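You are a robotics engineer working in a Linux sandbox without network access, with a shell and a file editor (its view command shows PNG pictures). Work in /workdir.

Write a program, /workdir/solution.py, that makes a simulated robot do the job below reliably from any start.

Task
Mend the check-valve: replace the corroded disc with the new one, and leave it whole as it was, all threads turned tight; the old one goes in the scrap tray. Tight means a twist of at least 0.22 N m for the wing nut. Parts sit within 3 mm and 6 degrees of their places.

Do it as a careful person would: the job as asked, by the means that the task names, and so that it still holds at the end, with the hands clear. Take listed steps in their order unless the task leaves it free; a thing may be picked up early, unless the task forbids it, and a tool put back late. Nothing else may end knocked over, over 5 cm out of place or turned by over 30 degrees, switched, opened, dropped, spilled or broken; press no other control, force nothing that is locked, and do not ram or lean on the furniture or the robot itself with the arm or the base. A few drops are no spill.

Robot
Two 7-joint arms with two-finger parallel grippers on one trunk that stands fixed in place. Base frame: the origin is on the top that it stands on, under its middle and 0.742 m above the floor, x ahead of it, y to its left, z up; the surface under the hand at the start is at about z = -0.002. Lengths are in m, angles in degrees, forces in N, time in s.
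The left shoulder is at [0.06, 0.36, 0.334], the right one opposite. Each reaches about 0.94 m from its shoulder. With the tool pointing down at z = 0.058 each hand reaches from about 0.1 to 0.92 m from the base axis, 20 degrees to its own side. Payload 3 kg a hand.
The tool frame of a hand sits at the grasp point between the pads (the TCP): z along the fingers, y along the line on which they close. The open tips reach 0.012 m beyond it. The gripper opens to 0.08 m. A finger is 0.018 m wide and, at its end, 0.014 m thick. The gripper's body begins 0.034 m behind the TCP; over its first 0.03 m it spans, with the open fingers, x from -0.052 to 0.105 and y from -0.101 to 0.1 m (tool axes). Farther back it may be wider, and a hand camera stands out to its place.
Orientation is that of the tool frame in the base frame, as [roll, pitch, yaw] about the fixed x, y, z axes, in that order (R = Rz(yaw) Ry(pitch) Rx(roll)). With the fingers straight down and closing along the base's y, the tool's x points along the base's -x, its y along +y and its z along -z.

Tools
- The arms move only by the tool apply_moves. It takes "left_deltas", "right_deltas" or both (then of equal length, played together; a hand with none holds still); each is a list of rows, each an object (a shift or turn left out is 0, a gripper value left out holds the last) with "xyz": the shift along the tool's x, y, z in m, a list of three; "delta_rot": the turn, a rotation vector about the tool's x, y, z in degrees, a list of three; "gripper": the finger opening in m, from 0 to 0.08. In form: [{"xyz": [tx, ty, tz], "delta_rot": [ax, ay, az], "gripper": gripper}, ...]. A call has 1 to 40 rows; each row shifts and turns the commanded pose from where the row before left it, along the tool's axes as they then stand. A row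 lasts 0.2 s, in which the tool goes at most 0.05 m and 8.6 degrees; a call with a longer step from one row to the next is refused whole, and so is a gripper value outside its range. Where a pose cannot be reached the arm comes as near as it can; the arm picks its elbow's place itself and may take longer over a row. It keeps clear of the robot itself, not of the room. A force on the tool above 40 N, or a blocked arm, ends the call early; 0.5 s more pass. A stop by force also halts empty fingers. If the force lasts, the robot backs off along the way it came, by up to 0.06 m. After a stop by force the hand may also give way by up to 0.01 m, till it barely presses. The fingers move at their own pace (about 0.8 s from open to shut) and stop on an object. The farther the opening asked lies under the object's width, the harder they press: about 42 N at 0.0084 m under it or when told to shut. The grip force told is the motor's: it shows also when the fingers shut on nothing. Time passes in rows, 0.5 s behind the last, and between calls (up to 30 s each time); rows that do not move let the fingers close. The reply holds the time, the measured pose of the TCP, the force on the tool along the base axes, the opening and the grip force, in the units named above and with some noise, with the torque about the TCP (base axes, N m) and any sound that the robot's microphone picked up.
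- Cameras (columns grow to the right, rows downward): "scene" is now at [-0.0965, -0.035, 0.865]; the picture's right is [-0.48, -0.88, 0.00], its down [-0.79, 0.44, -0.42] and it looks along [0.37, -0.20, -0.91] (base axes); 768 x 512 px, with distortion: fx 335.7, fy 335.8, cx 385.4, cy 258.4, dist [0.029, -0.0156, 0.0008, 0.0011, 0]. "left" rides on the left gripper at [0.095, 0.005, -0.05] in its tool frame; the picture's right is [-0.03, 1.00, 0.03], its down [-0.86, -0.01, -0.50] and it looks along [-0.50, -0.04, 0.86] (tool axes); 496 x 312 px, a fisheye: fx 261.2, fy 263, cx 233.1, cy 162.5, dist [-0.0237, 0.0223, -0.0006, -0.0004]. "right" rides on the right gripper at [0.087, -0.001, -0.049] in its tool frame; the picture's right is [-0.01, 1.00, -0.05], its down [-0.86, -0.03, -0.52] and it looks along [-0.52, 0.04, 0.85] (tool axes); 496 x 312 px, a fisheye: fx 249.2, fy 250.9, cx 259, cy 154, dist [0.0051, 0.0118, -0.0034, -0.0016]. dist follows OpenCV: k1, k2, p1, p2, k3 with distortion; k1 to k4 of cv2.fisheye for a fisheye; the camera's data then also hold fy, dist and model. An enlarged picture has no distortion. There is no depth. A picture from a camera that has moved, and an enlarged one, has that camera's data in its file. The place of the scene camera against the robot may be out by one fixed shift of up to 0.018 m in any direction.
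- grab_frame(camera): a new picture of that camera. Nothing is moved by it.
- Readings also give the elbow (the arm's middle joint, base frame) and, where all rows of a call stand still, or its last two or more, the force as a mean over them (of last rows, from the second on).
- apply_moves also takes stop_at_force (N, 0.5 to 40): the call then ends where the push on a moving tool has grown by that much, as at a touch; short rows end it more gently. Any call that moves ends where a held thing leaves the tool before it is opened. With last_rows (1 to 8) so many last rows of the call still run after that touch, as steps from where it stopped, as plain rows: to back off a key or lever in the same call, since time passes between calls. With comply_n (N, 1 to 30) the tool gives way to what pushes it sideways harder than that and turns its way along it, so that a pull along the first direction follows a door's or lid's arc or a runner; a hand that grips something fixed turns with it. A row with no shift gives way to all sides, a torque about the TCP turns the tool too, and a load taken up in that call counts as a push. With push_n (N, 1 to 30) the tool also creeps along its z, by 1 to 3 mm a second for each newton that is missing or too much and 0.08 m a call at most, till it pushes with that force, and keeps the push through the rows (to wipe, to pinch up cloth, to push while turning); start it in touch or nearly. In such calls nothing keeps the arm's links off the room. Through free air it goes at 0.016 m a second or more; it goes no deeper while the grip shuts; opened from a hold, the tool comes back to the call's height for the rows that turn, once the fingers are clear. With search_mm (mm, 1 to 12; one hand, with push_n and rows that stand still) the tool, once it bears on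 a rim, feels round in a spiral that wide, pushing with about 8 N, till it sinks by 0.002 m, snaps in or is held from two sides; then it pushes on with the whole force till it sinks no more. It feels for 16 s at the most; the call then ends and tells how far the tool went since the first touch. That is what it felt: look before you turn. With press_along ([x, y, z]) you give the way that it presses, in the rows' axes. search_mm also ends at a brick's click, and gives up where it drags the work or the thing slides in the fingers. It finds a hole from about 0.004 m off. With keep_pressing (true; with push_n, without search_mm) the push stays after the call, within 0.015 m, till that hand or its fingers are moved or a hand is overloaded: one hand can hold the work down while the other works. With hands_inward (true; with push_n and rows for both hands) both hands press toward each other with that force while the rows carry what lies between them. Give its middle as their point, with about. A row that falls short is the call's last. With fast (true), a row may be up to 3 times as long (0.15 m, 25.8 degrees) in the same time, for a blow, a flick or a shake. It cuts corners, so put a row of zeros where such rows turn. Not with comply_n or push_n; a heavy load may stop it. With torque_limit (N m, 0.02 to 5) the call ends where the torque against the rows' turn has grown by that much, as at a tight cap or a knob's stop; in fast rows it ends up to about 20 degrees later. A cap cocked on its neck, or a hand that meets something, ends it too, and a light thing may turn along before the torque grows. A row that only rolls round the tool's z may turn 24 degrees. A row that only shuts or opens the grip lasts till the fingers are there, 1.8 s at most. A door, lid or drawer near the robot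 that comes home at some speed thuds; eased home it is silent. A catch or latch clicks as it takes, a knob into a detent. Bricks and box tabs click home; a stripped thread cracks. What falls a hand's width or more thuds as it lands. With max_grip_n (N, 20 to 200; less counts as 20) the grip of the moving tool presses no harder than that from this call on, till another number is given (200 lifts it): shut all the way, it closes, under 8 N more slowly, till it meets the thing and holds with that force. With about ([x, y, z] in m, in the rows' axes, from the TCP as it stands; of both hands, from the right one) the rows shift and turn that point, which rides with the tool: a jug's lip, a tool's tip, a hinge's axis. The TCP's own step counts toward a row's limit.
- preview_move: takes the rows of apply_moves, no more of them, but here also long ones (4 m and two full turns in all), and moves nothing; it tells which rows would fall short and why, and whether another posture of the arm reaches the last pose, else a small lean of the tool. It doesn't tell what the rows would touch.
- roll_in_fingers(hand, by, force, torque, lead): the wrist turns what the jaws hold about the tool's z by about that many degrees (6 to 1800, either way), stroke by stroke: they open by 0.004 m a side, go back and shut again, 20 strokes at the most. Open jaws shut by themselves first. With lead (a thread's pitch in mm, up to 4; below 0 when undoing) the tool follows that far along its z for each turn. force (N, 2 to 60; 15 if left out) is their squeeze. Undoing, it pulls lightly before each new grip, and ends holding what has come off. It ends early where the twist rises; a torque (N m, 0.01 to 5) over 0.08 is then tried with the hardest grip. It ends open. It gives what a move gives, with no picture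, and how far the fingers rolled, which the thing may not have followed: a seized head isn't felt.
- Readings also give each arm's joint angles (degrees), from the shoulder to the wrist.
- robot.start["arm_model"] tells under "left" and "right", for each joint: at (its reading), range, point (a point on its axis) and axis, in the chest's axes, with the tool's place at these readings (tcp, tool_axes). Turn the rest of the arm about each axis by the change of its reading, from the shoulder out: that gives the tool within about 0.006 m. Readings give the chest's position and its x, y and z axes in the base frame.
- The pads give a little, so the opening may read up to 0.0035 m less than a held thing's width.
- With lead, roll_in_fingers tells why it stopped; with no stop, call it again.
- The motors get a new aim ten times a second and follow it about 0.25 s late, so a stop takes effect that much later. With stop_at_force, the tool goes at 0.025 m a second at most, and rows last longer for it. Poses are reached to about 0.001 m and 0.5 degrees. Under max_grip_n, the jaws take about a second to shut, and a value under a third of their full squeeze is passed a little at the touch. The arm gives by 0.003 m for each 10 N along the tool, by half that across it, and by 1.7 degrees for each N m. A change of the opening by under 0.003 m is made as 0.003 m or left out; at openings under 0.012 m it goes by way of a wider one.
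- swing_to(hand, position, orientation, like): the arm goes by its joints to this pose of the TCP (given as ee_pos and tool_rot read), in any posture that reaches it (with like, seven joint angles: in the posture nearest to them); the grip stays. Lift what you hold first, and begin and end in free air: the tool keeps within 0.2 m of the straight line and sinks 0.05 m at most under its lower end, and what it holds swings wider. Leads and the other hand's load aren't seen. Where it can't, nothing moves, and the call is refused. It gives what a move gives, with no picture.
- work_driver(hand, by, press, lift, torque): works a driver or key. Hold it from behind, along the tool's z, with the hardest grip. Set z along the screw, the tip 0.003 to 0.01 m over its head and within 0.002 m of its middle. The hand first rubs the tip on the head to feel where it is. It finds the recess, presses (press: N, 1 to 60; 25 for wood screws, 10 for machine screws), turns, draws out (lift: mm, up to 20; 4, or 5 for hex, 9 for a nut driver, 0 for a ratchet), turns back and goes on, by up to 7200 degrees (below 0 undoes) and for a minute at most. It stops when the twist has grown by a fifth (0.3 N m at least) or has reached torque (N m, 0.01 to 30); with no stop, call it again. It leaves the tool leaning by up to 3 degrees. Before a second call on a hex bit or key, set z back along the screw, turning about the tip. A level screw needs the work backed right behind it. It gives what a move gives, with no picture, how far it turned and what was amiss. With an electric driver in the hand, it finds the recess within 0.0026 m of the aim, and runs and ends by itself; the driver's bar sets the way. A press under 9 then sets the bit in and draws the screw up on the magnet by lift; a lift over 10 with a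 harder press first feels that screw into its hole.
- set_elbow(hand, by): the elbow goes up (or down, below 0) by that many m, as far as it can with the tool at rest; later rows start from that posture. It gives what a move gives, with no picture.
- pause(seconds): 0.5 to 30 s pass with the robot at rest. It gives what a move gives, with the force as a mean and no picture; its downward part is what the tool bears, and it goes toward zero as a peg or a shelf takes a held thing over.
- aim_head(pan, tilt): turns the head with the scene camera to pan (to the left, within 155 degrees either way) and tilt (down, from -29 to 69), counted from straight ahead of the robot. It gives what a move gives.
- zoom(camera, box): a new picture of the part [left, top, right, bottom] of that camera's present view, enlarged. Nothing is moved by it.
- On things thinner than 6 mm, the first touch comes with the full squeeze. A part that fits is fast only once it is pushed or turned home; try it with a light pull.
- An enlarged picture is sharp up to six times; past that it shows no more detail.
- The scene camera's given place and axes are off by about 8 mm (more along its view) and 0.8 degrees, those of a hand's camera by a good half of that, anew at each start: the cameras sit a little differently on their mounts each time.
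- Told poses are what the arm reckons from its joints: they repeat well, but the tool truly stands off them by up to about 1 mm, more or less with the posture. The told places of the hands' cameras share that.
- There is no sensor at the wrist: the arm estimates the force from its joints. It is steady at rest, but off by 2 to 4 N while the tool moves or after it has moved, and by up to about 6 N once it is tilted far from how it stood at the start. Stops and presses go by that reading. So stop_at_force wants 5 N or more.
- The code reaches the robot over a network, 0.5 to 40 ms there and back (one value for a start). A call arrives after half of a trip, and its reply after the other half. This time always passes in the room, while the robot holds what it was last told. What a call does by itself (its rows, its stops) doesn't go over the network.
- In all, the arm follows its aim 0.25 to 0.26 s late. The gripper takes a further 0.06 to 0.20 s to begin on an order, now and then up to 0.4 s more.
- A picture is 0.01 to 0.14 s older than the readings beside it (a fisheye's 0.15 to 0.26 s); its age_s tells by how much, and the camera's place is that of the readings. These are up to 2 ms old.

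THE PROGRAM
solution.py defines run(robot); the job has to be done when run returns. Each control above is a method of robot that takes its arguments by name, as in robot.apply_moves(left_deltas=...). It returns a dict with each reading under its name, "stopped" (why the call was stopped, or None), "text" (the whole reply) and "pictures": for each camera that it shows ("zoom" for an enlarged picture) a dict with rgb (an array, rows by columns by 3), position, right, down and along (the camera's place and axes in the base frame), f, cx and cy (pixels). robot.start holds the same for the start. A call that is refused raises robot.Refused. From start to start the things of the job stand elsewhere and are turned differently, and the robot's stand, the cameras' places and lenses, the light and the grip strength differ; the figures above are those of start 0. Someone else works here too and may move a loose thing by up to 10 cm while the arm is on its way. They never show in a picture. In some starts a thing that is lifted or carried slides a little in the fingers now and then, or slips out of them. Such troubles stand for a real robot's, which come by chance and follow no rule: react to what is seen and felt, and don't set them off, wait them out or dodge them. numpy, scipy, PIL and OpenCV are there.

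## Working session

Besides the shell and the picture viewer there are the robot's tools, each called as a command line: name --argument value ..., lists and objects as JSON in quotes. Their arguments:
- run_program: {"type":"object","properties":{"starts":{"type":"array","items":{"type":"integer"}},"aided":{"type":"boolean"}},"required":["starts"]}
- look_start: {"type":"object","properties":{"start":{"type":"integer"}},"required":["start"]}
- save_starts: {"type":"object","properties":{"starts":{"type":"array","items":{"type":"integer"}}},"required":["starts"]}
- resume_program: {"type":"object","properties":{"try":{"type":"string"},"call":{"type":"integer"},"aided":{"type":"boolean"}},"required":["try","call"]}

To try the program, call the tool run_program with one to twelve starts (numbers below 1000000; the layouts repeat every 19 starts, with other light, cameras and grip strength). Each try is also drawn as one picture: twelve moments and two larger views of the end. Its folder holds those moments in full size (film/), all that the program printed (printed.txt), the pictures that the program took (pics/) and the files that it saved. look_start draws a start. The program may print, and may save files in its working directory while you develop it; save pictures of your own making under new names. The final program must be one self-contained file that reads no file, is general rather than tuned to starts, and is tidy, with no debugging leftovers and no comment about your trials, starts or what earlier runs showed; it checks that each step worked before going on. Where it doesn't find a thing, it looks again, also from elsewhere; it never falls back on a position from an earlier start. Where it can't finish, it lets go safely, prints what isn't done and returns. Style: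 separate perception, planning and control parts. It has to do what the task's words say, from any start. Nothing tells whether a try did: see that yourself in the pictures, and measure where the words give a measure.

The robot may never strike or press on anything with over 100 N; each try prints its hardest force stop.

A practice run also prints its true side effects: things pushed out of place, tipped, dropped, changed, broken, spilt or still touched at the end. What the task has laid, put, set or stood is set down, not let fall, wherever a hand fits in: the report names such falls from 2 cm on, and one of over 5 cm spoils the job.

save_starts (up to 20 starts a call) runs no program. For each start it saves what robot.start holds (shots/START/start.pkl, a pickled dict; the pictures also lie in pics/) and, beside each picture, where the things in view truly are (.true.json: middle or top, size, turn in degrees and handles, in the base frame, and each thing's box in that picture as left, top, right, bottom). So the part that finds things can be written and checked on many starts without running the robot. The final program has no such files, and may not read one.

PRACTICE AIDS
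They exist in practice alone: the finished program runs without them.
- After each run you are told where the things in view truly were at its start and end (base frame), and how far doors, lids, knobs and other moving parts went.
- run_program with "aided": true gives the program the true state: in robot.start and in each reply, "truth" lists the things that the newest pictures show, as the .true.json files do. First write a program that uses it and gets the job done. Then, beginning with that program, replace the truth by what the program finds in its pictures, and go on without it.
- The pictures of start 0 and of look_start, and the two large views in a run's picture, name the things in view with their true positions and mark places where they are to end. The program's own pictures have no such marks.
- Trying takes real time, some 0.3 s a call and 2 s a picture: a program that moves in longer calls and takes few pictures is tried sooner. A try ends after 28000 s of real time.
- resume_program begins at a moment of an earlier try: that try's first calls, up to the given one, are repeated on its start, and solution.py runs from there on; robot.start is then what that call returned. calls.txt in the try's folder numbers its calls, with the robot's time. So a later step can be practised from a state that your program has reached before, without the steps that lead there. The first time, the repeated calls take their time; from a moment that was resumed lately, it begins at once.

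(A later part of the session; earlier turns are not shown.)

```bash
cd /workdir && cat src/g_job.py
```

```text
from f_control import *
# ---------------------------------------------------------------------------
# The job
# ---------------------------------------------------------------------------

TRIES = 12
MOST_STROKES = 18
ON, OFF = 1, -1
BRISK, STEADY, SLOW = 23, 12, 7
TIGHT = 0.6
EVERYTHING = 1.0


class Job:
    def __init__(self, robot):
        self.robot = robot
        chest = Pose(robot.start["chest position"], np.transpose(robot.start["chest axes"]))
        reaches = {side: Reach(robot.start["arm_model"][side], chest) for side in ("left", "right")}
        self.world = World([standing(reach.shoulder * [1, 1, 0], PARK_BEARING[side])
                            for side, reach in reaches.items()])
        self.arm, self.idle = (Arm(robot, side, Planner(self.world, reach)) for side, reach in reaches.items())
        self.nuts, self.bonnet, self.old, self.new = [], None, None, None
        self.misses = []

    # Looking

    def find_valve(self):
        arm, scene = self.arm, self.robot.start["pictures"]["scene"]
        places = valve_places(View(scene, Camera(scene))) + [np.array([0.35, y, 0]) for y in (-0.25, 0, 0.25)]
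        for place in places:
            poses = arm.planner.viewpoints(arm.camera, place, [(0.45, 20)])
            if not poses:
                continue
            arm.travel(max(poses, key=lambda tool: tool.R[1, 0]), AJAR)
            view = arm.look(place, EVERYTHING)
            for seen in valve_places(view) + [place]:
                valve = match_valve(arm.look(seen, 0.18), CLOSED_VALVE, seen, range(-180, 0, 6))
                if valve:
                    return valve.at(standing(valve.pose.p, valve.pose.yaw)), view
        raise Mishap("the valve is not to be seen")

    def look_round(self, point, radius, sights, count):
        """Close pictures of a ball round the point from many sides, and wide ones from the farther places."""
        arm = self.arm
        poses = arm.planner.viewpoints(arm.camera, point, sights)
        close, wide = [], []
        for pose in sorted(most_varied(poses, count, arm.pose), key=arm.planner.reach.spin):
            arm.travel(pose, AJAR)
            close.append(arm.look(point, radius))
            if np.linalg.norm(close[-1].pose.p - point) > 0.3:
                wide.append(arm.look(point, EVERYTHING))
        return close, wide

    def look_over(self, place, radius):
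        """Yields sets of wide pictures of the bench round the place, from ever other sides and farther out."""
        place = np.array([*place[:2], self.world.table])
        for arm, reach in ((self.arm, radius), (self.arm, 0.4), (self.idle, 0.3)):
            views = []
            for pose in sorted(arm.planner.lookouts(arm.camera, place, reach, 3), key=arm.planner.reach.spin):
                self.use(arm)
                arm.travel(pose, AJAR)
                views.append(arm.look(arm.eye(Z), EVERYTHING))
            if len(views) > 1:
                yield views

    def survey(self):
        """Finds the valve, the leaflet behind it, the tray, the new disc and the free parts of the bench."""
        world = self.world
        self.idle.park()
        world.valve, overview = self.find_valve()
        world.leaflet = find_leaflet([overview], world.valve)
        close, wide = self.look_round(world.valve.middle, 0.125, NEAR_SIGHTS + FAR_SIGHTS, 6)
        valve = calibrate(close, world.valve, 0.04)
        if not valve:
            raise Mishap("the pictures of the valve do not agree")
        world.valve = valve = Thing(BODY, valve.pose, valve.size)
        wide.append(overview)
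        world.leaflet = find_leaflet(wide, valve)
        self.nuts = [Part("wing nut", WING_NUT, valve, [x, 0, NUT_SEAT]) for x in (-STUD_X, STUD_X)]
        self.bonnet = Part("bonnet", VALVE_BONNET, valve, [0, 0, BONNET_SEAT])
        self.old = Part("corroded disc", OLD_DISC, valve, [0, 0, DISC_SEAT])
        self.new = Part("new disc", NEW_DISC, valve, [0, 0, DISC_SEAT])
        self.new.lost = True
        world.parts = self.nuts + [self.bonnet, self.old, self.new]
        for views in self.look_over(valve.pose.p, 0.3):
            world.tray = world.tray or find_tray(views + wide, world)
            if world.tray and self.spot(self.new, sightings(views + wide, self.new, world)):
                world.map = BenchMap(views + wide + close, world)
                return
            wide = views
        raise Mishap("the scrap tray or the new disc is not to be seen")

    def spot(self, part, places):
        """Looks closely at the first few of the places; tells whether the part was found."""
        others = self.world.things(part)
        for place in places[:4]:
            close, _ = self.look_round(place, 1.7 * part.radius, NEAR_SIGHTS + FAR_SIGHTS, 3)
            match, share = match_anyhow(close, part, place, others) if close else (None, 0)
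            if close and share > enough_support(match, part):
                part.found_at(match.pose)
                return True
        return False

    def search(self, part):
        """Finds a part that is lost."""
        if part.lost and not self.spot(part, landings(part, self.world)):
            for views in self.look_over(part.pose.p, 0.15):
                if self.spot(part, sightings(views, part, self.world)):
                    return
            raise Mishap(f"the {part.name} is not to be seen")

    def change_arms(self):
        self.arm.park()
        self.arm, self.idle = self.idle, self.arm
        self.arm.swing(heading(self.world.valve.pose.p - self.arm.planner.reach.shoulder))

    def use(self, arm):
        """Makes this the arm at work, and fits its camera and its reckoning to the valve the first time."""
        if arm is not self.arm:
            self.change_arms()
        if not arm.camera.calibrated:
            known = self.world.valve
            shapes = [CLOSED_VALVE, BODY] if self.bonnet.seated else [BODY, CLOSED_VALVE]
            close, _ = self.look_round(known.middle, 0.125, NEAR_SIGHTS + FAR_SIGHTS, 5)
            valve = first(calibrate(close, Thing(shape, known.pose, known.size), 0) for shape in shapes)
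            if not valve:
                self.change_arms()
                raise Mishap("the pictures of the valve do not agree")
            arm.bias = arm.bias + known.pose.p - valve.pose.p

    def measure(self, part):
        """Takes the part's exact pose from a close picture, and gives that picture."""
        view, others = self.arm.look(part.middle, part.radius + 15 * MM), self.world.things(part)
        match, share = match_on_stud([view], part, others) if part.on_stud else match_part(view, part, others, 20 * MM)
        part.lost = share < enough_support(match, part)
        if part.lost:
            raise Mishap(f"the {part.name} is not where it was")
        part.pose = match.pose
        return view

    def measure_hold(self):
        """Sees how the load sits in the fingers; tells whether it has shifted there."""
        arm, part = self.arm, self.arm.load.part
        view = arm.look(part.middle, part.radius + 10 * MM)
        match, share = match_held(view, part, arm.pose, self.world.things(part))
        if share < enough_support(match, part):
            return False
        shift = np.abs(match.placed(part.shape.corners) - part.placed(part.shape.corners)).max()
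        arm.load, part.pose = Load(part, arm.pose.inverse() @ match.pose), match.pose
        return shift > 1.5 * MM

    # Handling

    def choose(self, plan, part):
        """Sets to work the arm for which plan(planner, leeway) gives a grasp with the most leeway."""
        for leeway, arm in itertools.product(leeways_for(part), (self.arm, self.idle)):
            grasp = plan(arm.planner, leeway)
            if grasp:
                self.use(arm)
                return grasp
        raise NoGrasp(f"neither hand has room or reach for the {part.name}")

    @contextlib.contextmanager
    def trying(self, tool):
        """Notes the grasp as a miss, not to be chosen again, unless what is done within goes well."""
        self.misses.append(tool)
        yield
        self.misses.pop()

    def approach(self, part, plan):
        """Brings a hand over the part and gives the tool's pose for the planned grasp, set right by a look."""
        for _ in range(TRIES):
            (tool, opening), before = self.choose(plan, part), part.pose
            with self.trying(tool):
                self.arm.travel(self.arm.planner.above(tool, opening), opening)
                hidden = self.world.valve.hides(part.placed(part.shape.points), self.arm.eye.p)
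                if part.foot > self.world.table + 15 * MM or hidden.mean() < 0.6:
                    self.measure(part)
            if part.on_stud or part.pose.near(before, 4 * MM, 8):
                return part.pose @ before.inverse() @ tool
        raise Mishap(f"the {part.name} does not keep still")

    def pick(self, part, targets, makeshift=None):
        """Takes the part up with a plain or a makeshift grasp that will also do for one of targets(world, part)."""
        def plan(planner, leeway):
            grasps = (makeshift or planner.grasps)(part)
            untried = (grasp for grasp in grasps if not any(grasp.tool.near(tool, 6 * MM, 20) for tool in self.misses))
            return planner.transfer(part, untried, targets(self.world, part), leeway)

        tool = self.approach(part, plan)
        arm = self.arm
        over = tool.shifted((arm.aim.p[2] - tool.p[2]) * Z)
        with self.trying(tool):
            stopped = arm.play(line(arm.aim, over) + line(over, tool, 5 * MM) + [tool], stop_at_force=10)
            if not stopped or arm.pose.near(tool, 3 * MM, 3):
                arm.move([SHUT, arm.aim])
            if not arm.grips or not makeshift and abs(arm.width - part.width) > 4 * MM:
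                raise Mishap(f"the fingers missed the {part.name}")
        self.take_up(part)

    def take_up(self, part):
        arm = self.arm
        arm.load = Load(part, settled_hold(part, arm.pose, arm.width))
        arm.rise()
        self.measure_hold()

    def stand_up(self, part):
        """Moves a part that lies awkwardly to a free spot, as near to upright as any grasp allows."""
        for rest in (part.kind.topple, part.kind.flank, 180):
            with contextlib.suppress(NoGrasp):
                self.pick(part, functools.partial(bench_targets, most_tilt=rest),
                          functools.partial(makeshift_grasps, rest=rest))
                return self.lay_aside(rest)
        raise NoGrasp(f"neither hand can take the {part.name} where it lies")

    def fetch(self, part, targets):
        """Finds and picks the part, if need be after standing it up."""
        self.search(part)
        try:
            self.pick(part, targets)
        except NoGrasp:
            self.stand_up(part)
            self.pick(part, targets)

    def place_for_load(self, targets):
        arm, (part, hold) = self.arm, self.arm.load
        opening = min(arm.width + 16 * MM, WIDE)
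        target = first(arm.planner.placing(part, hold, opening, targets, leeway) for leeway in leeways_for(part))
        if not target:
            raise Mishap(f"there is no room to set the {part.name} down")
        return target

    def preview(self, target, radius):
        """Carries the load high over the target and gives a picture of the place."""
        arm = self.arm
        tool = target @ arm.load.hold.inverse()
        arm.travel(arm.planner.in_bounds(arm.planner.reach.raised(tool, tool.p[2] + 0.085)))
        return arm.look(target.p, radius)

    def set_down(self, targets, slack):
        """Carries the load to the first target that will do and lowers it until it touches within slack of it."""
        arm, part = self.arm, self.arm.load.part
        for _ in range(TRIES):
            target = self.place_for_load(targets)
            arm.travel(arm.planner.above(target @ arm.load.hold.inverse(), arm.width, arm.load))
            if not self.measure_hold():
                break
        goal = target @ arm.load.hold.inverse()
        arm.lower(goal, 2 * slack)
        onto_seat = flat_distance(target.p, part.seat.p) < 1 * MM
        if onto_seat and (part.kind is WING_NUT or arm.pose.p[2] > goal.p[2] + slack):
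            arm.feel_in()
        if arm.pose.p[2] > goal.p[2] + slack:
            raise Mishap(f"the {part.name} met something on its way down")
        return target

    def let_go(self, target):
        """Leaves the load at the target, sees that it stays there, and gives the picture."""
        part = self.arm.load.part
        if target.tilt < part.kind.flank - 5:
            part.pose = standing(target.p * [1, 1, 0] + part.at(target).foot * Z, target.yaw)
        self.arm.release()
        return self.measure(part)

    def lay_aside(self, most_tilt=180):
        """Stands the load on a spot of the bench that is seen to be free; a spot that fails is not tried again."""
        world, part = self.world, self.arm.load.part
        for tries_left in (2, 1, 0):
            targets = bench_targets(world, part, most_tilt)
            target = self.place_for_load(targets)
            spot, radius = np.array([*target.p[:2], world.table]), part.radius + 20 * MM
            try:
                if vacant(self.preview(target, radius), spot, radius, world.things()) or not tries_left:
                    return self.let_go(self.set_down(targets, 12 * MM))
            finally:
                if self.arm.load:
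                    world.map.take(spot)

    def free_hand(self):
        if self.arm.load:
            self.arm.rise()
            self.measure_hold()
            self.lay_aside()
        else:
            self.arm.release()

    # Turning nuts

    def approach_stud(self, nut, way):
        self.approach(nut, lambda planner, leeway: planner.can_turn(nut, leeway) and planner.stroke(nut, way)[0])

    def stroke(self, nut, way, pace, **options):
        """Takes a new grip on a nut on its stud and turns it. Gives why it was stopped, or None."""
        arm, spin = self.arm, self.arm.planner.reach.spin
        (grasp, _), angle = arm.planner.stroke(nut, way)
        over, start = grasp.shifted(25 * MM * Z), grasp.shifted(-way * MM * Z)
        back = spin(grasp) - spin(arm.aim)
        raised = over @ turn(-back * Z)
        arm.move([nut.opening] + line(arm.aim, raised) + [raised] + roll(raised, back) + [over]
                 + line(over, grasp, 13 * MM) + [grasp, SHUT])
        if abs(arm.width - nut.width) > 4 * MM:
            raise Mishap("the fingers missed a wing nut")
        stopped = arm.play([start] + roll(start, angle, pace), **options)
        turned = spin(arm.pose) - spin(start)
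        nut.thread_to(nut.over_seat - turned / 360 * PITCH, nut.pose.yaw - turned)
        return stopped

    def unscrew(self, nut):
        """Ends with the nut in the hand. Breaking it loose turns it in the fingers, so it is looked at again."""
        self.approach_stud(nut, OFF)
        for count in range(MOST_STROKES):
            stopped = self.stroke(nut, OFF, BRISK if count else STEADY)
            hold = self.arm.pose.inverse() @ nut.pose
            if not stopped and self.arm.tug():
                nut.pose = self.arm.pose @ hold
                return self.take_up(nut)
            if stopped or count == 0:
                self.arm.release()
                self.approach_stud(nut, OFF)
        raise Mishap("a wing nut does not come off")

    def start_thread(self, nut):
        """Sets the nut on its stud and turns it; it is let go only once a tug shows that the thread holds it."""
        self.fetch(nut, seat_targets)
        arm, spin = self.arm, self.arm.planner.reach.spin
        targets = [seat.shifted(THREAD_LENGTH * MM * Z) for seat in seat_targets(self.world, nut)]
        for _ in range(3):
            self.set_down(sorted(targets, key=lambda target: spin(target @ arm.load.hold.inverse())), 4 * MM)
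            if arm.pose.tilt < 172:
                break
            turns = roll(standing(nut.pose.p, 0), spin(arm.pose) - 90, 8)
            pressed = Pose(-nut.pose.p - 2.5 * MM * Z) @ arm.pose
            arm.play([axis @ pressed for axis in turns], torque_limit=TIGHT)
            if not arm.tug():
                nut.thread_to(nut.pose.p[2] - nut.seat.p[2], nut.pose.yaw)
                return arm.release()
            arm.rise()
        raise Mishap("a wing nut does not catch its thread")

    # The steps

    def take_off(self, nut):
        self.search(nut)
        if nut.on_stud:
            self.unscrew(nut)
            self.lay_aside()
        self.put_aside(nut)

    def put_aside(self, part):
        self.search(part)
        if not part.upright or part.touches(self.world.valve, 0.02):
            self.fetch(part, bench_targets)
            self.lay_aside()

    def scrap(self, disc):
        world = self.world
        if not disc.seated:
            world.tray = first(find_tray(views, world) for views in self.look_over(world.tray.pose.p, 0.2)) or world.tray
        self.fetch(disc, tray_targets)
        view = self.preview(self.place_for_load(tray_targets(world, disc)), EVERYTHING)
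        if support([view], world.tray, world.things(world.tray), 3 * MM) < GOOD_SUPPORT:
            world.tray = find_tray([view], world) or world.tray
        view = self.let_go(self.set_down(tray_targets(world, disc), 8 * MM))
        if surrounded(view, view.silhouette([disc]), "brass") < 0.5:
            raise Mishap("the corroded disc is not in the tray")

    def put_in(self, part):
        self.fetch(part, seat_targets)
        self.let_go(self.set_down(seat_targets(self.world, part), 2.5 * MM))
        if not part.seated:
            raise Mishap(f"the {part.name} does not sit in its place")

    def screw_on(self, nut):
        """Starts the nut on its stud and runs it down until it is nearly home."""
        self.search(nut)
        if not nut.on_stud:
            self.start_thread(nut)
        self.approach_stud(nut, ON)
        while nut.over_seat > 0.6 * PITCH:
            if self.stroke(nut, ON, BRISK if nut.over_seat > 1.5 * PITCH else SLOW, torque_limit=TIGHT):
                break
        self.arm.release()
        self.measure(nut)
        if nut.over_seat > THREAD_LENGTH * MM / 2:
            self.take_off(nut)
            raise Mishap("a wing nut does not run down its thread")

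    def tighten(self, nut):
        """Looks before each stroke, since a nut that is getting tight turns in the fingers."""
        self.search(nut)
        for _ in range(MOST_STROKES):
            self.approach_stud(nut, ON)
            stopped = self.stroke(nut, ON, SLOW, torque_limit=TIGHT) or ""
            self.arm.release()
            if stopped:
                break
        self.measure(nut)
        if "torque" not in stopped or not nut.seated:
            raise Mishap("a wing nut does not get tight")

    def steps(self):
        return [("find the things", self.survey),
                ("take the first nut off", lambda: self.take_off(self.nuts[0])),
                ("take the second nut off", lambda: self.take_off(self.nuts[1])),
                ("lift the bonnet off", lambda: self.put_aside(self.bonnet)),
                ("put the corroded disc in the scrap tray", lambda: self.scrap(self.old)),
                ("put the new disc in", lambda: self.put_in(self.new)),
                ("put the bonnet on", lambda: self.put_in(self.bonnet)),
                ("screw the first nut on", lambda: self.screw_on(self.nuts[0])),
                ("screw the second nut on", lambda: self.screw_on(self.nuts[1])),
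                ("tighten the second nut", lambda: self.tighten(self.nuts[1])),
                ("tighten the first nut", lambda: self.tighten(self.nuts[0])),
                ("check that the second nut is still tight", lambda: self.tighten(self.nuts[1])),
                ("check that the first nut is still tight", lambda: self.tighten(self.nuts[0]))]

    def attempt(self, step):
        """Runs the step until it works, freeing the hand before each new try. Gives what went wrong, or None."""
        trouble = None
        for _ in range(TRIES):
            try:
                if trouble:
                    self.free_hand()
                step()
                return None
            except (Mishap, self.robot.Refused) as error:
                trouble = error
        return trouble

    def withdraw(self):
        """Empties the hand, at worst by setting its load straight down, and parks the arm."""
        arm = self.arm
        if self.attempt(self.free_hand) and arm.load:
            arm.lower(arm.aim.shifted((self.world.table - arm.load.part.foot) * Z), 10 * MM)
            arm.release()
        arm.park()


def run(robot):
    job = Job(robot)
    steps = job.steps()
    for index, (_, step) in enumerate(steps):
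        trouble = job.attempt(step)
        if trouble:
            print(f"Stopped because {trouble}. Not done: {'; '.join(what for what, _ in steps[index:])}.")
            break
    else:
        print("The valve has its new disc and is closed tight; the corroded disc is in the scrap tray.")
    if job.attempt(job.withdraw):
        print("Not done: moving the hand clear.")
```

```bash
cd /workdir && cat src/e_planning.py
```

```text
from d_finding import *
# ---------------------------------------------------------------------------
# Planning: reach, clearance, routes, viewpoints and grasps
# ---------------------------------------------------------------------------

SHUT, AJAR, WIDE = 0.0, 0.03, 0.08
LOW, HIGH = 0.1, 0.36
BERTH, FREE_AIR, LIFT = 15 * MM, 12 * MM, 3 * MM
CAMERA_SLANT = 30
NEAR_SIGHTS = [(0.19, 30), (0.2, 0), (0.22, 45)]
FAR_SIGHTS = [(0.33, 0), (0.33, 30)]

# gap: kept by the hand's body; wary: of unknown things too; bent, stretched: shoulder to wrist; spin: kept spare
Leeway = namedtuple("Leeway", "gap wary bent stretched spin")
LEEWAYS = [Leeway(12 * MM, True, 0.23, 0.69, 30), Leeway(5 * MM, True, 0.213, 0.703, 30),
           Leeway(5 * MM, False, 0.213, 0.703, 20), Leeway(1 * MM, False, 0.18, 0.714, 12)]
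# hold: the part's pose in the tool's frame
Load = namedtuple("Load", "part hold")
Grasp = namedtuple("Grasp", "tool opening")


def leeways_for(part):
    """Standing a part up takes all the lean that the hand can have near the bench."""
    return LEEWAYS if part.upright else LEEWAYS[1:]


def down(yaw, lean=0.0):
    """Tool axes with the fingers down, x towards yaw, and the camera's side raised by lean."""
    return (turn([0, 0, yaw]) @ turn([180, 0, 0]) @ turn([0, lean, 0])).R


def line(start, goal, step=0.04):
    count = int(max(np.linalg.norm(goal.p - start.p) / step, np.linalg.norm(start.rotvec_to(goal)) / 8.4)) + 1
    return [start.towards(goal, (i + 1) / count) for i in range(count)]


def path(corners, step=0.045):
    return [pose for start, goal in zip(corners, corners[1:]) for pose in line(start, goal, step)]


def roll(start, angle, step=23.0):
    count = int(abs(angle) / step) + 1
    return [start @ turn(angle * (i + 1) / count * Z) for i in range(count)]


class Reach:
    """An arm's kinematics with its elbow up. The spin is the last joint's turn about the tool's z."""

    def __init__(self, model, chest):
        points, axes, z = chest(model["point"]), np.array(model["axis"]), np.array(model["tool_axes"][2])
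        self.shoulder, elbow, wrist = points[[1, 3, 4]]
        self.upper, self.fore = np.linalg.norm(elbow - self.shoulder), np.linalg.norm(wrist - elbow)
        self.swing_sense = np.sign(axes[0][2])
        self.crook = abs(wrap(angle_between(axes[4], wrist - elbow), 180))
        hand = chest(model["tcp"]) - wrist
        self.length, self.offset = hand @ z, np.linalg.norm(np.cross(hand, z))
        spins = np.sign(axes[6] @ z) * np.array(model["range"][6])
        self.middle_spin, self.most_spin = spins.mean(), np.ptp(spins) / 2

    def posture(self, tool):
        """The elbow, the wrist, and the way from the wrist out to the tool's axis."""
        z = tool.R[:, 2]
        forearm = unit((tool.p - self.length * z - self.shoulder) * [1, 1, 0])
        outward = unit(forearm - (forearm @ z) * z)
        for _ in range(4):
            out = unit(forearm - (forearm @ z) * z + max(0.3 - forearm @ outward, 0) * outward)
            wrist = tool.p - self.length * z - self.offset * out
            span, along = np.linalg.norm(wrist - self.shoulder), unit(wrist - self.shoulder)
            up = unit(Z - along[2] * along)
            near = np.clip((self.upper ** 2 - self.fore ** 2 + span ** 2) / (2 * span), -self.upper, self.upper)
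            rise = np.sqrt(self.upper ** 2 - near ** 2)
            dip = np.arctan2(rise, span - near) + np.radians(self.crook)
            forearm = np.cos(dip) * along - np.sin(dip) * up
        return self.shoulder + near * along + rise * up, wrist, out

    def spin(self, tool):
        """The spin, counted from the middle of its range."""
        return wrap(-heading(-self.posture(tool)[2] @ tool.R) - self.middle_spin)

    def reaches(self, tool, leeway):
        elbow, wrist, out = self.posture(tool)
        outward = unit((wrist - self.shoulder) * [1, 1, 0])
        nearest = wrist if wrist[2] > self.shoulder[2] else [*wrist[:2], self.shoulder[2]]
        return (np.linalg.norm(nearest - self.shoulder) > leeway.bent
                and np.linalg.norm(wrist - self.shoulder) < leeway.stretched
                and out @ unit(wrist - elbow) > -0.05 and abs(out @ np.cross(Z, outward)) < 0.6
                and abs(self.spin(tool)) < self.most_spin - leeway.spin)

    def span(self, tool):
        return np.linalg.norm(self.posture(tool)[1] - self.shoulder)

    def raised(self, tool, height):
        """The tool at that height, drawn in as far as the arm's length asks."""
        longest = max(self.span(tool) + 3 * MM, LEEWAYS[0].stretched)
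        tool = tool.shifted((height - tool.p[2]) * Z)
        while self.span(tool) > longest:
            tool = tool.shifted(5 * MM * unit((self.shoulder - tool.p) * [1, 1, 0]))
        return tool

    def unfolded(self, tool):
        """The tool moved out as far as the elbow's limit asks."""
        outward = unit((tool.p - self.shoulder) * [1, 1, 0])
        while self.span(tool) < LEEWAYS[1].bent:
            tool = tool.shifted(5 * MM * outward)
        return tool

    def plain(self, bearing, radius):
        """The pose high over the bench in which the arm points to the bearing without any twist."""
        return Pose(standing([*self.shoulder[:2], HIGH + 0.04], bearing)(radius * X), down(bearing + 180))

    def arc(self, start, goal):
        """Poses round the shoulder from start to goal, with the spin kept within its range."""
        spins = [self.spin(start), self.spin(goal)]
        first, last = (pose @ turn(-spin * Z) for pose, spin in zip((start, goal), spins))
        ends = np.array([[heading(pose.p - self.shoulder), flat_distance(pose.p, self.shoulder), pose.p[2], spin]
                         for pose, spin in zip((start, goal), spins)])

        def at(share):
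            bearing, radius, z, spin = ends[0] + share * (ends[1] - ends[0])
            place = standing([*self.shoulder[:2], z], bearing)(radius * X)
            return Pose(place, (first.towards(last, share) @ turn(spin * Z)).R)

        marks = [at(share) for share in np.linspace(0, 1, 5)]
        count = int(4 * max(max(np.linalg.norm(b.p - a.p) / 0.04, np.linalg.norm(a.rotvec_to(b)) / 8)
                            for a, b in zip(marks, marks[1:]))) + 1
        return [at((i + 1) / count) for i in range(count)]


class Planner:
    """Chooses poses and routes for one arm."""

    def __init__(self, world, reach):
        self.world, self.reach = world, reach
        self.own = first(t for t in world.stands if t.shape is SHOULDER and t.comes_near(reach.shoulder[None], 0))
        self.berth, self.unreached = BERTH, []

    def bulk(self, tool):
        return [Thing(PALM, tool), Thing(WRIST, Pose(self.reach.posture(tool)[1]))]

    def clear(self, things, gap, wary, without=()):
        for thing in things:
            points = thing.placed(thing.shape.points)
            low = self.world.map.clearance(points) if wary and self.world.map else thing.foot - self.world.table
            if low < gap or points[:, 0].max() > self.world.back + 1 * MM:
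                return False
            if any(thing.touches(other, gap) for other in self.world.things(*without, self.own)):
                return False
        return True

    def fits(self, tool, leeway, without=()):
        """Whether the arm reaches the pose and the hand's body has room there."""
        if leeway.wary and any(Pose([*tool.p[:2], goal.p[2]], tool.R).near(goal, 0.04, 25) for goal in self.unreached):
            return False
        return self.reach.reaches(tool, leeway) and self.clear(self.bulk(tool), leeway.gap, leeway.wary, without)

    def allows(self, tool, opening, leeway, finger_gap=0.3 * MM, without=()):
        return self.fits(tool, leeway, without) and self.clear(fingers(tool, opening), finger_gap, leeway.wary, without)

    def passes(self, tool, opening, load, gap, wary):
        things = whole_hand(tool, opening) + ([load.part.at(tool @ load.hold)] if load else [])
        return self.clear(things, gap, wary, self.world.stands + ([load.part] if load else []))

    def above(self, tool, opening, load=None):
        """The lowest pose straight above the given one that is in free air."""
        for rise in np.arange(0.025, 0.15, 0.005):
            if self.passes(tool.shifted(rise * Z), opening, load, FREE_AIR, False):
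                break
        return tool.shifted(rise * Z)

    def route(self, start, goal, opening, load=None):
        """Up, across at the lowest clear height, and down."""
        lowest = self.world.table + LOW * (flat_distance(start.p, goal.p) > 0.02)
        for height in np.arange(max(start.p[2], goal.p[2], lowest), 1.0, 0.02):
            over_start, over_goal = (self.reach.raised(pose, height) for pose in (start, goal))
            across = [over_start, *map(self.in_bounds, self.reach.arc(over_start, over_goal)[:-1]), over_goal]
            if height > HIGH or all(self.passes(tool, opening, load, 10 * MM, True) for tool in path(across, 0.015)):
                corners = [start, over_start, *across, over_goal, goal]
                corners = [start, *map(self.in_bounds, path(corners)[:-1]), goal]
                return path(corners)

    def in_bounds(self, tool):
        """The pose moved aside until hand and wrist keep off the back wall and the robot's own parts."""
        tool = self.reach.unfolded(tool.shifted(min(self.world.back - tool(PALM.corners)[:, 0].max(), 0) * X))
        for stand in self.world.stands:
            while stand is not self.own and any(thing.touches(stand, self.berth) for thing in self.bulk(tool)):
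                tool = tool.shifted(5 * MM * unit((tool.p - stand.pose.p) * [1, 1, 0]))
        return tool

    def viewpoints(self, camera, point, sights):
        """Tool poses that aim the camera at the point; a sight is a distance and a slant from straight down."""
        eye = camera.mount @ camera.error
        aims = [(down(yaw, CAMERA_SLANT - slant), eye(distance * Z))
                for distance, slant in sights for yaw in range(0, 360, 15)]
        poses = [Pose(point - axes @ aim, axes) for axes, aim in aims]
        return [tool for tool in poses if self.allows(tool, AJAR, LEEWAYS[0]._replace(gap=0.025), 0.02)]

    def lookouts(self, camera, place, radius, count):
        """Viewpoints that between them show the most of the bench within radius of the place."""
        cells = place + np.vstack([ring(share * radius, 0.01, corners=16) for share in np.linspace(0.15, 1, 6)])
        sights = []
        for point, sight in itertools.product(place + ring(radius / 2, 0, corners=4), FAR_SIGHTS):
            for tool in self.viewpoints(camera, point, [sight]):
                eye, blinds = tool @ camera.mount, self.world.things() + fingers(tool, AJAR)
                hidden = np.any([thing.hides(cells, eye.p) for thing in blinds], axis=0)
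                sights.append((tool, eye.p, ~hidden & (unit(cells - eye.p) @ eye.R[:, 2] > 0.82)))
        need = np.ones(len(cells))
        for _ in range(count):
            if sights:
                tool, eye, seen = max(sights, key=lambda sight: sight[2] @ need)
                need[seen] *= 0.1
                sights = [sight for sight in sights if np.linalg.norm(sight[1] - eye) > 0.08]
                yield tool

    def grasps(self, part):
        """Grasps that hold an upright part by its round middle, the plainest first."""
        place, outward = part.pose(part.grip), heading(part.pose.p - self.reach.shoulder)
        if part.kind is WING_NUT:
            poses = [Pose(place, down(part.pose.yaw + yaw)) for yaw in (0, 180)]
        else:
            poses = [Pose(place, down(part.pose.yaw + yaw)) for yaw in range(0, 360, 15)]
            poses += [Pose(place, down(outward + yaw + aside, lean))
                      for yaw in (0, 180) for aside in (0, -20, 20) for lean in (-12, 12, 22, 30, 36, 42)]
        poses.sort(key=lambda tool: 8 * (180 - tool.tilt) + abs(self.reach.spin(tool)))
        return [Grasp(tool, part.opening) for tool in poses if part.upright]

    def stroke(self, nut, way):
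        """The grasp and the angle of a stroke that ends a quarter turn past the middle spin; way 1 tightens."""
        grasp = min(self.grasps(nut), key=lambda grasp: abs(way * self.reach.spin(grasp.tool) + 60))
        return grasp, way * 90 - self.reach.spin(grasp.tool)

    def can_turn(self, nut, leeway):
        grasp, angle = self.stroke(nut, 1)
        return all(self.fits(tool, leeway, [nut]) for tool in roll(grasp.tool @ turn(angle * Z), -180))

    def placing(self, part, hold, opening, targets, leeway):
        """The first of the target poses to which the tool can bring the part that it holds so."""
        for target in targets:
            if self.allows(target.shifted(LIFT * Z) @ hold.inverse(), opening, leeway, without=[part]):
                return target
        return None

    def admits(self, part, grasp, leeway):
        """Whether the hand can come straight down to the grasp."""
        tool, opening = grasp
        way = (thing for rise in range(0, 70, 10) for thing in whole_hand(tool.shifted(rise * MM * Z), opening))
        return self.allows(tool, opening, leeway, without=[part]) and self.clear(way, 0, False, self.world.stands)

    def transfer(self, part, grasps, targets, leeway):
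        """The first of the grasps with which the part can be both taken and brought to one of the targets."""
        return first(grasp for grasp in grasps if self.admits(part, grasp, leeway)
                     and self.placing(part, grasp.tool.inverse() @ part.pose, grasp.opening, targets, leeway))


def between_pads(part, hold, depths=(-6 * MM, FINGER_TIP), half_width=9 * MM):
    """The middle and the width of what lies between the pads of a part so posed in the tool's frame."""
    x, y, z = part.at(hold).placed(part.shape.points).T
    y = y[(np.abs(x) < half_width) & (z > depths[0]) & (z < depths[1])]
    return ((y.min() + y.max()) / 2, np.ptp(y)) if len(y) else (0.0, 0.0)


def settled_hold(part, tool, width):
    """The part's pose in the tool's frame once the pads, now width apart, have turned and centred it."""
    holds = [tool.turned(yaw * Z).inverse() @ part.pose for yaw in sorted(range(-48, 49, 3), key=abs)]
    hold = min(holds, key=lambda hold: max(abs(between_pads(part, hold)[1] - width), 3 * MM))
    return hold.shifted(-between_pads(part, hold)[0] * Y)


def pinch(part, tool, play):
    """The grasp at about that pose with that play on each side, or None where the pads would find no hold."""
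    hold = tool.inverse() @ part.pose
    middle, widest = between_pads(part, hold, (-6 * MM, FINGER_TIP + 1 * MM), 11 * MM)
    held, inner = between_pads(part, hold)[1], between_pads(part, hold, (-6 * MM, FINGER_TIP - 4 * MM))[1]
    tool = tool @ Pose(middle * Y)
    if inner < 4 * MM or held - inner > 3 * MM or widest + 2 * play > WIDE:
        return None
    if any(finger.touches(part, 0) for finger in fingers(tool, widest + 1 * MM)):
        return None
    return Grasp(tool, max(widest + 2 * play, 13 * MM))


def righted(part, rest):
    """The part's pose with its tilt brought down to rest, standing on the origin's level."""
    axis = part.pose.R[:, 0] if part.pose.tilt > 170 else unit(np.cross(Z, part.pose.R[:, 2]))
    pose = Pose(R=part.pose.R).turned(min(rest - part.pose.tilt, 0) * axis)
    return pose.shifted(-part.at(pose).foot * Z)


def makeshift_grasps(part, rest):
    """Grasps for a part that has fallen over or is hemmed in, with which it can be set down at the tilt rest."""
    top, floor = heading(part.pose.R[:, 2 if 30 < part.pose.tilt < 150 else 0]), part.foot + 1 * MM
    barely, amply = (righted(part, share * rest) @ part.pose.inverse() for share in (1, 0.6))
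    ranked = []
    leans = (-32, -27, -20, -10, 0, 15, 30, 40, 47, 54)
    for yaw, lean, bank in itertools.product(range(0, 360, 15), leans, range(-36, 37, 12)):
        axes = down(top + yaw, lean) @ turn(bank * X).R
        tips = min(finger.foot for finger in fingers(Pose(R=axes), part.opening))
        closing = np.abs(axes[:, 1] @ part.pose.R)
        if part.kind is WING_NUT and closing[2] > 0.55:  # a finger would wedge between the wings
            continue
        skew = angle_between(closing, closing * ([1, 1, 0] if part.shape is DISC else closing == closing.max()))
        for (rank, handle), rise, play in itertools.product(enumerate(part.kind.handles), (0, 4, 10, 20), (7, 3)):
            place = part.placed(handle * MM)
            tool = Pose([*place[:2], max(place[2], floor - tips) + rise * MM], axes)
            if Thing(PALM, barely @ tool).foot > -LIFT:
                cost = 4 * skew + abs(lean) + abs(bank) + 30 * rank + 5 * rise - 4 * play
                ranked.append((cost + 30 * (Thing(PALM, amply @ tool).foot < 0), tool, play * MM))
    return filter(None, (pinch(part, tool, play) for _, tool, play in sorted(ranked, key=lambda entry: entry[0])))


def most_varied(poses, count, present):
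    """That many of the poses, each as unlike those before it as can be."""
    def unlike(a, b):
        return np.linalg.norm(a.rotvec_to(b)) + 2 * abs(a.tilt - b.tilt) + 500 * abs(a.p[2] - b.p[2])

    chosen = [present]
    for _ in range(min(count, len(poses))):
        chosen.append(max(poses, key=lambda pose: min(unlike(pose, other) for other in chosen)))
    return chosen[1:]


def with_turns(poses, step):
    """Each of the poses at every turn about the vertical, the smallest turns first."""
    return [pose.turned(yaw * Z) for pose in poses for yaw in sorted(range(-180, 180, step), key=abs)]


def seat_targets(world, part):
    if part.kind is VALVE_BONNET:
        return [part.seat]
    return with_turns([standing(part.seat.p, part.pose.yaw)], 15)


def tray_targets(world, part):
    tray = world.tray
    room = np.maximum(tray.shape.corners.max(0) - 0.046, 0)
    places = sorted(block((0, -room[0], room[0]), (0, -room[1], room[1]), [TRAY_FLOOR]), key=np.linalg.norm)
    return with_turns([standing(tray.placed(place), part.pose.yaw) for place in places], 15)


def free_spots(world, part):
    """Spots for a part that is laid aside: near by, with room all round, and handy for both arms."""
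    cells = world.map.cells
    room = np.min([world.map.room] + [thing.distance(cells) for thing in world.things(part)], axis=0) - part.radius
    headroom = np.min([thing.distance(cells) for thing in world.things() if thing.radius > 0.2], axis=0)
    spans = np.array([np.linalg.norm(cells - t.pose.p, axis=1) for t in world.stands if t.shape is ARM_BASE])
    cost = np.linalg.norm(cells - part.pose.p, axis=1) + 0.3 * (room < 0.025)
    cost += 0.2 * np.any((spans < 0.35) | (spans > 0.75), axis=0)
    cost -= 2 * (np.minimum(room, 0.07) + np.minimum(headroom, 0.18))
    spots = []
    for cell in cells[room > 8 * MM][np.argsort(cost[room > 8 * MM])]:
        if len(spots) < 25 and all(flat_distance(cell, spot) > 0.035 for spot in spots):
            spots.append(cell)
    return spots


def bench_targets(world, part, most_tilt=180):
    """Poses on free spots: upright, else so tilted that the part falls onto its foot, else on its flank or as now."""
    rests = [*np.linspace(0, part.kind.topple, 7), part.kind.flank, 180]
    rests, spots = np.unique(np.minimum(rests, min(part.pose.tilt, most_tilt))), free_spots(world, part)
    return with_turns([righted(part, rest).shifted(spot) for rest in rests for spot in spots], 45)
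```

```bash
cd /workdir && cat dev/build.py && ls dev && cat dev/ed.py
```

```text
"""python3 dev/build.py [final | key=value ...]"""
import sys,glob
def source():
    parts=[]
    for i,f in enumerate(sorted(glob.glob('/workdir/src/*.py'))):
        s=open(f).read()
        if i: s=s.split('\n',1)[1]
        parts.append(s.strip('\n'))
    return '\n\n\n'.join(parts)+'\n'
def dev(cfg):
    suf=open('/workdir/dev/suffix.py').read().replace('#CFG#',f'_CFG.update({cfg!r})')
    if cfg.get('extra'): suf=suf.replace('#EXTRA#',open(cfg['extra']).read())
    return source()+suf
if __name__=='__main__':
    a=sys.argv[1:]
    if a==['final']: s=source()
    else:
        cfg=dict(x.split('=',1) for x in a)
        if 'upto' in cfg: cfg['upto']=int(cfg['upto'])
        s=dev(cfg)
    compile(s,'solution.py','exec'); open('/workdir/solution.py','w').write(s); print(len(source().split('\n')),'lines')
ba.py
base.py
body.pkl
build.py
calls.py
drop.py
ed.py
log.sh
mfit.py
mont.py
off13.npy
probe.py
replay.py
show.py
slips.py
state.py
suffix.py
t1.py
t2.py
t3.py
t4.py
t5.py
t6.py
t7.py
tnone.py
tones.py
tplan.py
tprobe.py
trand.py
tseq.py
tsight.py
vis.py
import glob
def sub(mod,old,new,n=1):
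    p=glob.glob(f'/workdir/src/{mod}_*.py')[0] if len(mod)==1 else mod; s=open(p).read()
    assert s.count(old)>=1,(mod,old)
    assert n==0 or s.count(old)==n,(mod,old,s.count(old))
    open(p,'w').write(s.replace(old,new))
def between(mod,a,b,new):
    p=glob.glob(f'/workdir/src/{mod}_*.py')[0] if len(mod)==1 else mod; s=open(p).read()
    i=s.index(a); j=s.index(b,i+1) if b else len(s)
    open(p,'w').write(s[:i]+new+s[j:])
```

```bash
cd /workdir && python3 dev/build.py && cat dev/suffix.py | head -120
```

```text
1807 lines


# ======== DEV ONLY ========
import pickle as _pk, traceback as _tb, time as _time, os as _os
np.set_printoptions(precision=1, suppress=True, linewidth=200)
_real_run = run
import io as _io, builtins as _bi
_OUT = _io.StringIO()
def print(*a): _bi.print(*a, file=_OUT)
_CFG = dict(stop=None, replay=None, upto=0)
#CFG#
class _Stop(BaseException): pass
class _Rec:
    def __init__(s, robot, replay=None, upto=0):
        s._r = robot; s.Refused = robot.Refused; s.log = []; s.old = replay; s.upto = upto
        s.start = replay[0][2] if replay else robot.start
        s.log.append(('start', {}, s.start)); s.truth = {}; s.clock = 0; s.cut = None
    def __getattr__(s, name):
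        def call(**k):
            n = len(s.log); cut = None
            if name == 'apply_moves' and s.cut:
                cut, s.cut = s.cut, None; key = [x for x in k if 'deltas' in x][0]; rows = k[key]
                d = np.cumsum([np.linalg.norm(x.get('xyz', [0])) for x in rows]); i = int(np.searchsorted(d, cut[0] * d[-1]))
                rows = rows[:i + 2]; rows[i]['gripper'] = cut[1]; k[key] = rows + [{}, {}, {'gripper': 0.}]
            if s.old and n <= s.upto:
                if n >= len(s.old) or s.old[n][0] != name: raise _Stop(f'replay diverged at {n}: {name} vs {s.old[n][0] if n < len(s.old) else None}')
                r = s.old[n][2]
            else:
                try: r = getattr(s._r, name)(**k)
                except s.Refused as e: r = {'refused': str(e)}
                if cut: r = dict(s._r.apply_moves(**{key: [{'gripper': 0.}]})); r['stopped'] = 'forced drop'
            s.log.append((name, k, r))
            if 'refused' in r: print('   REFUSED', name, r['refused']); raise s.Refused(r['refused'])
            s.clock = r.get('clock', s.clock)
            if r.get('truth'): s.truth = r['truth']
            ex = [l for l in r.get('text', '').split('\n') if not l.startswith(('left_', 'right_', 'chest', 'head', 'clock', 'left joints', 'right joints'))]
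            if name != 'zoom' and (r.get('stopped') or any('reach' in l or 'sound' in l or 'hear' in l or 'clear' in l for l in ex)): print(f'   [{n}] {name}', ' '.join(ex).replace('; the commanded pose', ';')[:200])
            return r
        return call
_R = None; _IMS = []; _MIS = []
def _err(name, t):
    T = _R.truth['things'] if isinstance(_R.truth, dict) and _R.truth else _R.truth
    c = [x for x in T if name in x['name'] and 'centre' in x]
    if not c or t is None: return ''
    x = min(c, key=lambda x: np.linalg.norm(np.array(x['centre']) - t.middle))
    return f"err {(t.middle - x['centre']) * 1e3} yaw {wrap(t.pose.yaw - x['yaw'], 180):.1f} tilt {t.pose.tilt:.1f}/{x['tilt']}"
def _over(v, things, others=(), text=''):
    im = np.ascontiguousarray((255 * (v.rgb[:, :, ::-1] / 255.) ** 0.7).astype(np.uint8))
    for k, t in enumerate(things):
        if t is None: continue
        i, o = t.shape.edges_seen_from(t.local(v.pose.p)); P = t.placed(t.shape.points[i]); sh = v.shows(P, [x for x in others if x is not t])
        for x, y in v.project(P[sh]): cv2.circle(im, (int(round(x)), int(round(y))), 2, [(0, 255, 255), (255, 255, 0), (255, 0, 255), (0, 255, 0)][k % 4], -1)
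    text = f'{len(_IMS)} [{len(_R.log) - 1}] {text}'
    cv2.putText(im, text, (3, 20), 0, .7, (0, 0, 0), 4); cv2.putText(im, text, (3, 20), 0, .7, (255, 255, 255), 2)
    _IMS.append(im); return f'#{len(_IMS) - 1}'
def _hook(owner, name, after=None, before=None):
    d = globals() if owner is None else None
    f = d.get(name) if d else getattr(owner, name, None)
    if f is None: return
    def g(*a, **k):
        if before: before(*a, **k)
        r = f(*a, **k)
        try:
            if after: after(r, *a, **k)
        except Exception as e: print('hook', name, repr(e))
        return r
    if d: d[name] = g
    else: setattr(owner, name, g)
def _p(*a): print(f'[{len(_R.log) - 1}] {_R.clock:.0f}s', *a)
def _d(t): return 'None' if t is None else f'{t.pose.p * 1e3} yaw {t.pose.yaw:.1f}'
_hook(None, 'match_part', lambda r, v, part, others, *a, **k: _p('match', part.name, _d(r[0]), f'sup {r[1]:.2f}', _err(part.name, r[0]), _over(v, [r[0]], others, f'{part.name} {r[1]:.2f}')))
_hook(None, 'match_on_stud', lambda r, vs, part, others: _p('stud', f'h {(r[0].pose.p[2] - part.seat.p[2]) * 1e3:.2f} (was {part.over_seat * 1e3:.2f}) yaw {wrap(r[0].pose.yaw - part.seat.yaw, 180):.0f} dyaw {wrap(r[0].pose.yaw - part.pose.yaw, 180):.0f}', f'sup {r[1]:.2f}', _err(part.name, r[0]), _over(vs[-1], [r[0]], others, f'stud {r[1]:.2f}')))
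def _held(r, v, part, tool, others, *a):
    if r[0] is None: return _p('held', part.name, 'none', _over(v, [], others, 'held'))
    g = part.grip; _p('held', part.name, 'shift', (r[0].pose(g) - part.pose(g)) @ tool.R * 1e3, 'turn', part.pose.R @ part.pose.rotvec_to(r[0].pose) @ tool.R, f'sup {r[1]:.2f}', _err(part.name, r[0]), '| assumed', _err(part.name, part), _over(v, [r[0]], others, f'held {r[1]:.2f}'))
_hook(None, 'match_held', _held)
_hook(None, 'calibrate', lambda r, vs, *a: _p('calib', _d(r), r and f'size {r.size:.4f}', 'cam', vs[0].camera.error.p * 1e3, Pose().rotvec_to(vs[0].camera.error), r and [f'{support([v], r):.2f}' + _over(v, [r]) for v in vs]))
_hook(None, 'find_leaflet', lambda r, v, *a: _p('leaflet', _d(r), r and r.shape.corners.max(0)[1] * 2, _err('valve leaflet', r), _over(v[0], [r])))
_hook(None, 'find_tray', lambda r, v, w: _p('tray', _d(r), r and r.shape.corners.max(0) * 2e3, _err('scrap tray', r), _over(v[-1], [r], w.things(w.tray))))
_hook(None, 'vacant', lambda r, v, pl, rad, o: _p('bare', r, pl * 1e3, _over(v, [Thing(Shape([lathe((rad, 0), (rad, .001))], scale=1), Pose(pl))], (), f'bare {r}')))
_hook(Job, 'preview', lambda v, j, t, rad: rad > .5 and _p('tray seen', f'{support([v], j.world.tray, j.world.things(j.world.tray), 3 * MM):.2f}', _err('scrap tray', j.world.tray), _over(v, [j.world.tray])))
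_hook(None, 'sightings', lambda r, vs, part, *a: _p('sightings', part.name, [x * 1e3 for x in r[:4]], [_over(v, [Thing(Shape([block(*[(-3, 3)] * 3)]), Pose(x)) for x in r[:4]], (), 'sight') for v in vs[:3]]))
_hook(None, 'match_anyhow', lambda r, vs, part, place, others: _p('anyhow', part.name, _d(r[0]), f'sup {r[1]:.2f}', _err(part.name, r[0]), [_over(v, [r[0]], others, f'any {r[1]:.2f}') for v in vs]))
_hook(Arm, 'lower', lambda r, a, g, *x, **k: _p(f'lowered, left {(a.pose.p[2] - g.p[2]) * 1e3:.1f}', 'F', a.reading('ft_force')))
_hook(Arm, 'feel_in', lambda r, a: _p('felt', (a.load.part.pose.p - a.load.part.seat.p) * 1e3, 'F', a.reading('ft_force'), _err(a.load.part.name, a.load.part)))
_hook(Arm, 'tug', lambda r, a: (r or a.load or a.pose.p[2] - a.aim.p[2] > -.003) and _p('tug', r, f'dz {(a.pose.p[2] - a.aim.p[2]) * 1e3:.1f}', 'F', a.reading('ft_force'), a.load and _err(a.load.part.name, a.load.part)))
_hook(Job, 'stroke', lambda r, j, nut, way, *a, **k: _p('twist', way, round(j.arm.planner.reach.spin(j.arm.pose)), f'dz {(j.arm.pose.p[2] - j.arm.aim.p[2]) * 1e3:.1f} h {nut.over_seat * 1e3:.1f} w {j.arm.width * 1e3:.1f} F', j.arm.reading('ft_force'), 'T', j.arm.reading('torque')[2], _err('wing nut', nut)))
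for _n in ('survey', 'take_off', 'put_aside', 'scrap', 'put_in', 'screw_on', 'tighten', 'free_hand'):
    _hook(Job, _n, before=lambda j, *a, _n=_n, **k: _p('==', _n, getattr(a[0], 'name', '') if a else '', j.arm.side))
def _mi(self, *a): Exception.__init__(self, *a); _p('MISHAP', *a); _MIS.append(f'[{len(_R.log) - 1}] {a[0]}'[:110])
Mishap.__init__ = _mi
def _map(r, m, views, w):
    H = m.heights - m.corner[2]; im = np.zeros(H.shape + (3,), np.uint8); im[H > .01] = 128; im[H > .1] = 255
    for t in w.things(): im.reshape(-1, 3)[t.distance(m.cells + [0, 0, .003]) < .002] = (0, 0, 255)
    _IMS.append(cv2.resize(im[::-1, ::-1], (496, 496), interpolation=cv2.INTER_NEAREST))
_hook(BenchMap, '__init__', _map)
def _stop(*a, **k): raise _Stop('asked')
if _CFG["stop"]: _hook(Job, _CFG["stop"], lambda *a, **k: (len(_R.log) > _R.upto or _R.upto > 9999) and _stop())
_arr = Arm.arrive
def _arrive(s, steps, opening=None):
    if _R.old and len(_R.log) <= _R.upto:
        s.move([steps[-1]], opening)
        while len(_R.old[len(_R.log) - 1][1].get(s.side + '_deltas', [])) == 40 and np.any([r['xyz'] + r['delta_rot'] for r in _R.old[len(_R.log) - 1][1][s.side + '_deltas'][-2:]]): s.move([steps[-1]])
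        if not s.pose.near(steps[-1], 1.5 * MM, 1): s.aim = s.pose
        return not ('approached as far' in s.reply['text'] and not s.pose.near(steps[-1], 8 * MM, 4))
    return _arr(s, steps, opening)
Arm.arrive = _arrive
#EXTRA#
def run(robot, replay=None, upto=0, out='.'):
    global _R
    if _CFG['replay']: replay = _pk.load(open(_CFG['replay'], 'rb')); upto = _CFG['upto']
    _R = _Rec(robot, replay, upto); t0 = _time.time(); c0 = _time.process_time()
    try: _real_run(_R)
    except _Stop as e: print('stop:', e)
    except Exception: print(_tb.format_exc()); _bi.print(_tb.format_exc()[-900:])
    for i, im in enumerate(_IMS): cv2.imwrite(f'{out}/ov{i:03d}.jpg', im)
    if out != '.': return _bi.print(_OUT.getvalue())
    _pk.dump(_R.log, open('log.pkl', 'wb')); open('debug.txt', 'w').write(_OUT.getvalue())
    _bi.print('\n'.join([m for m in _MIS if int(m[1:m.index(']')]) >= upto][:10] + [l[:150] for l in _OUT.getvalue().split('\n') if l.startswith(('Stopped', 'The valve', 'Not done', 'stop:'))]))
    _bi.print(f'calls {len(_R.log)} clock {_R.clock:.0f} real {_time.time() - t0:.0f} cpu {_time.process_time() - c0:.0f}')
```

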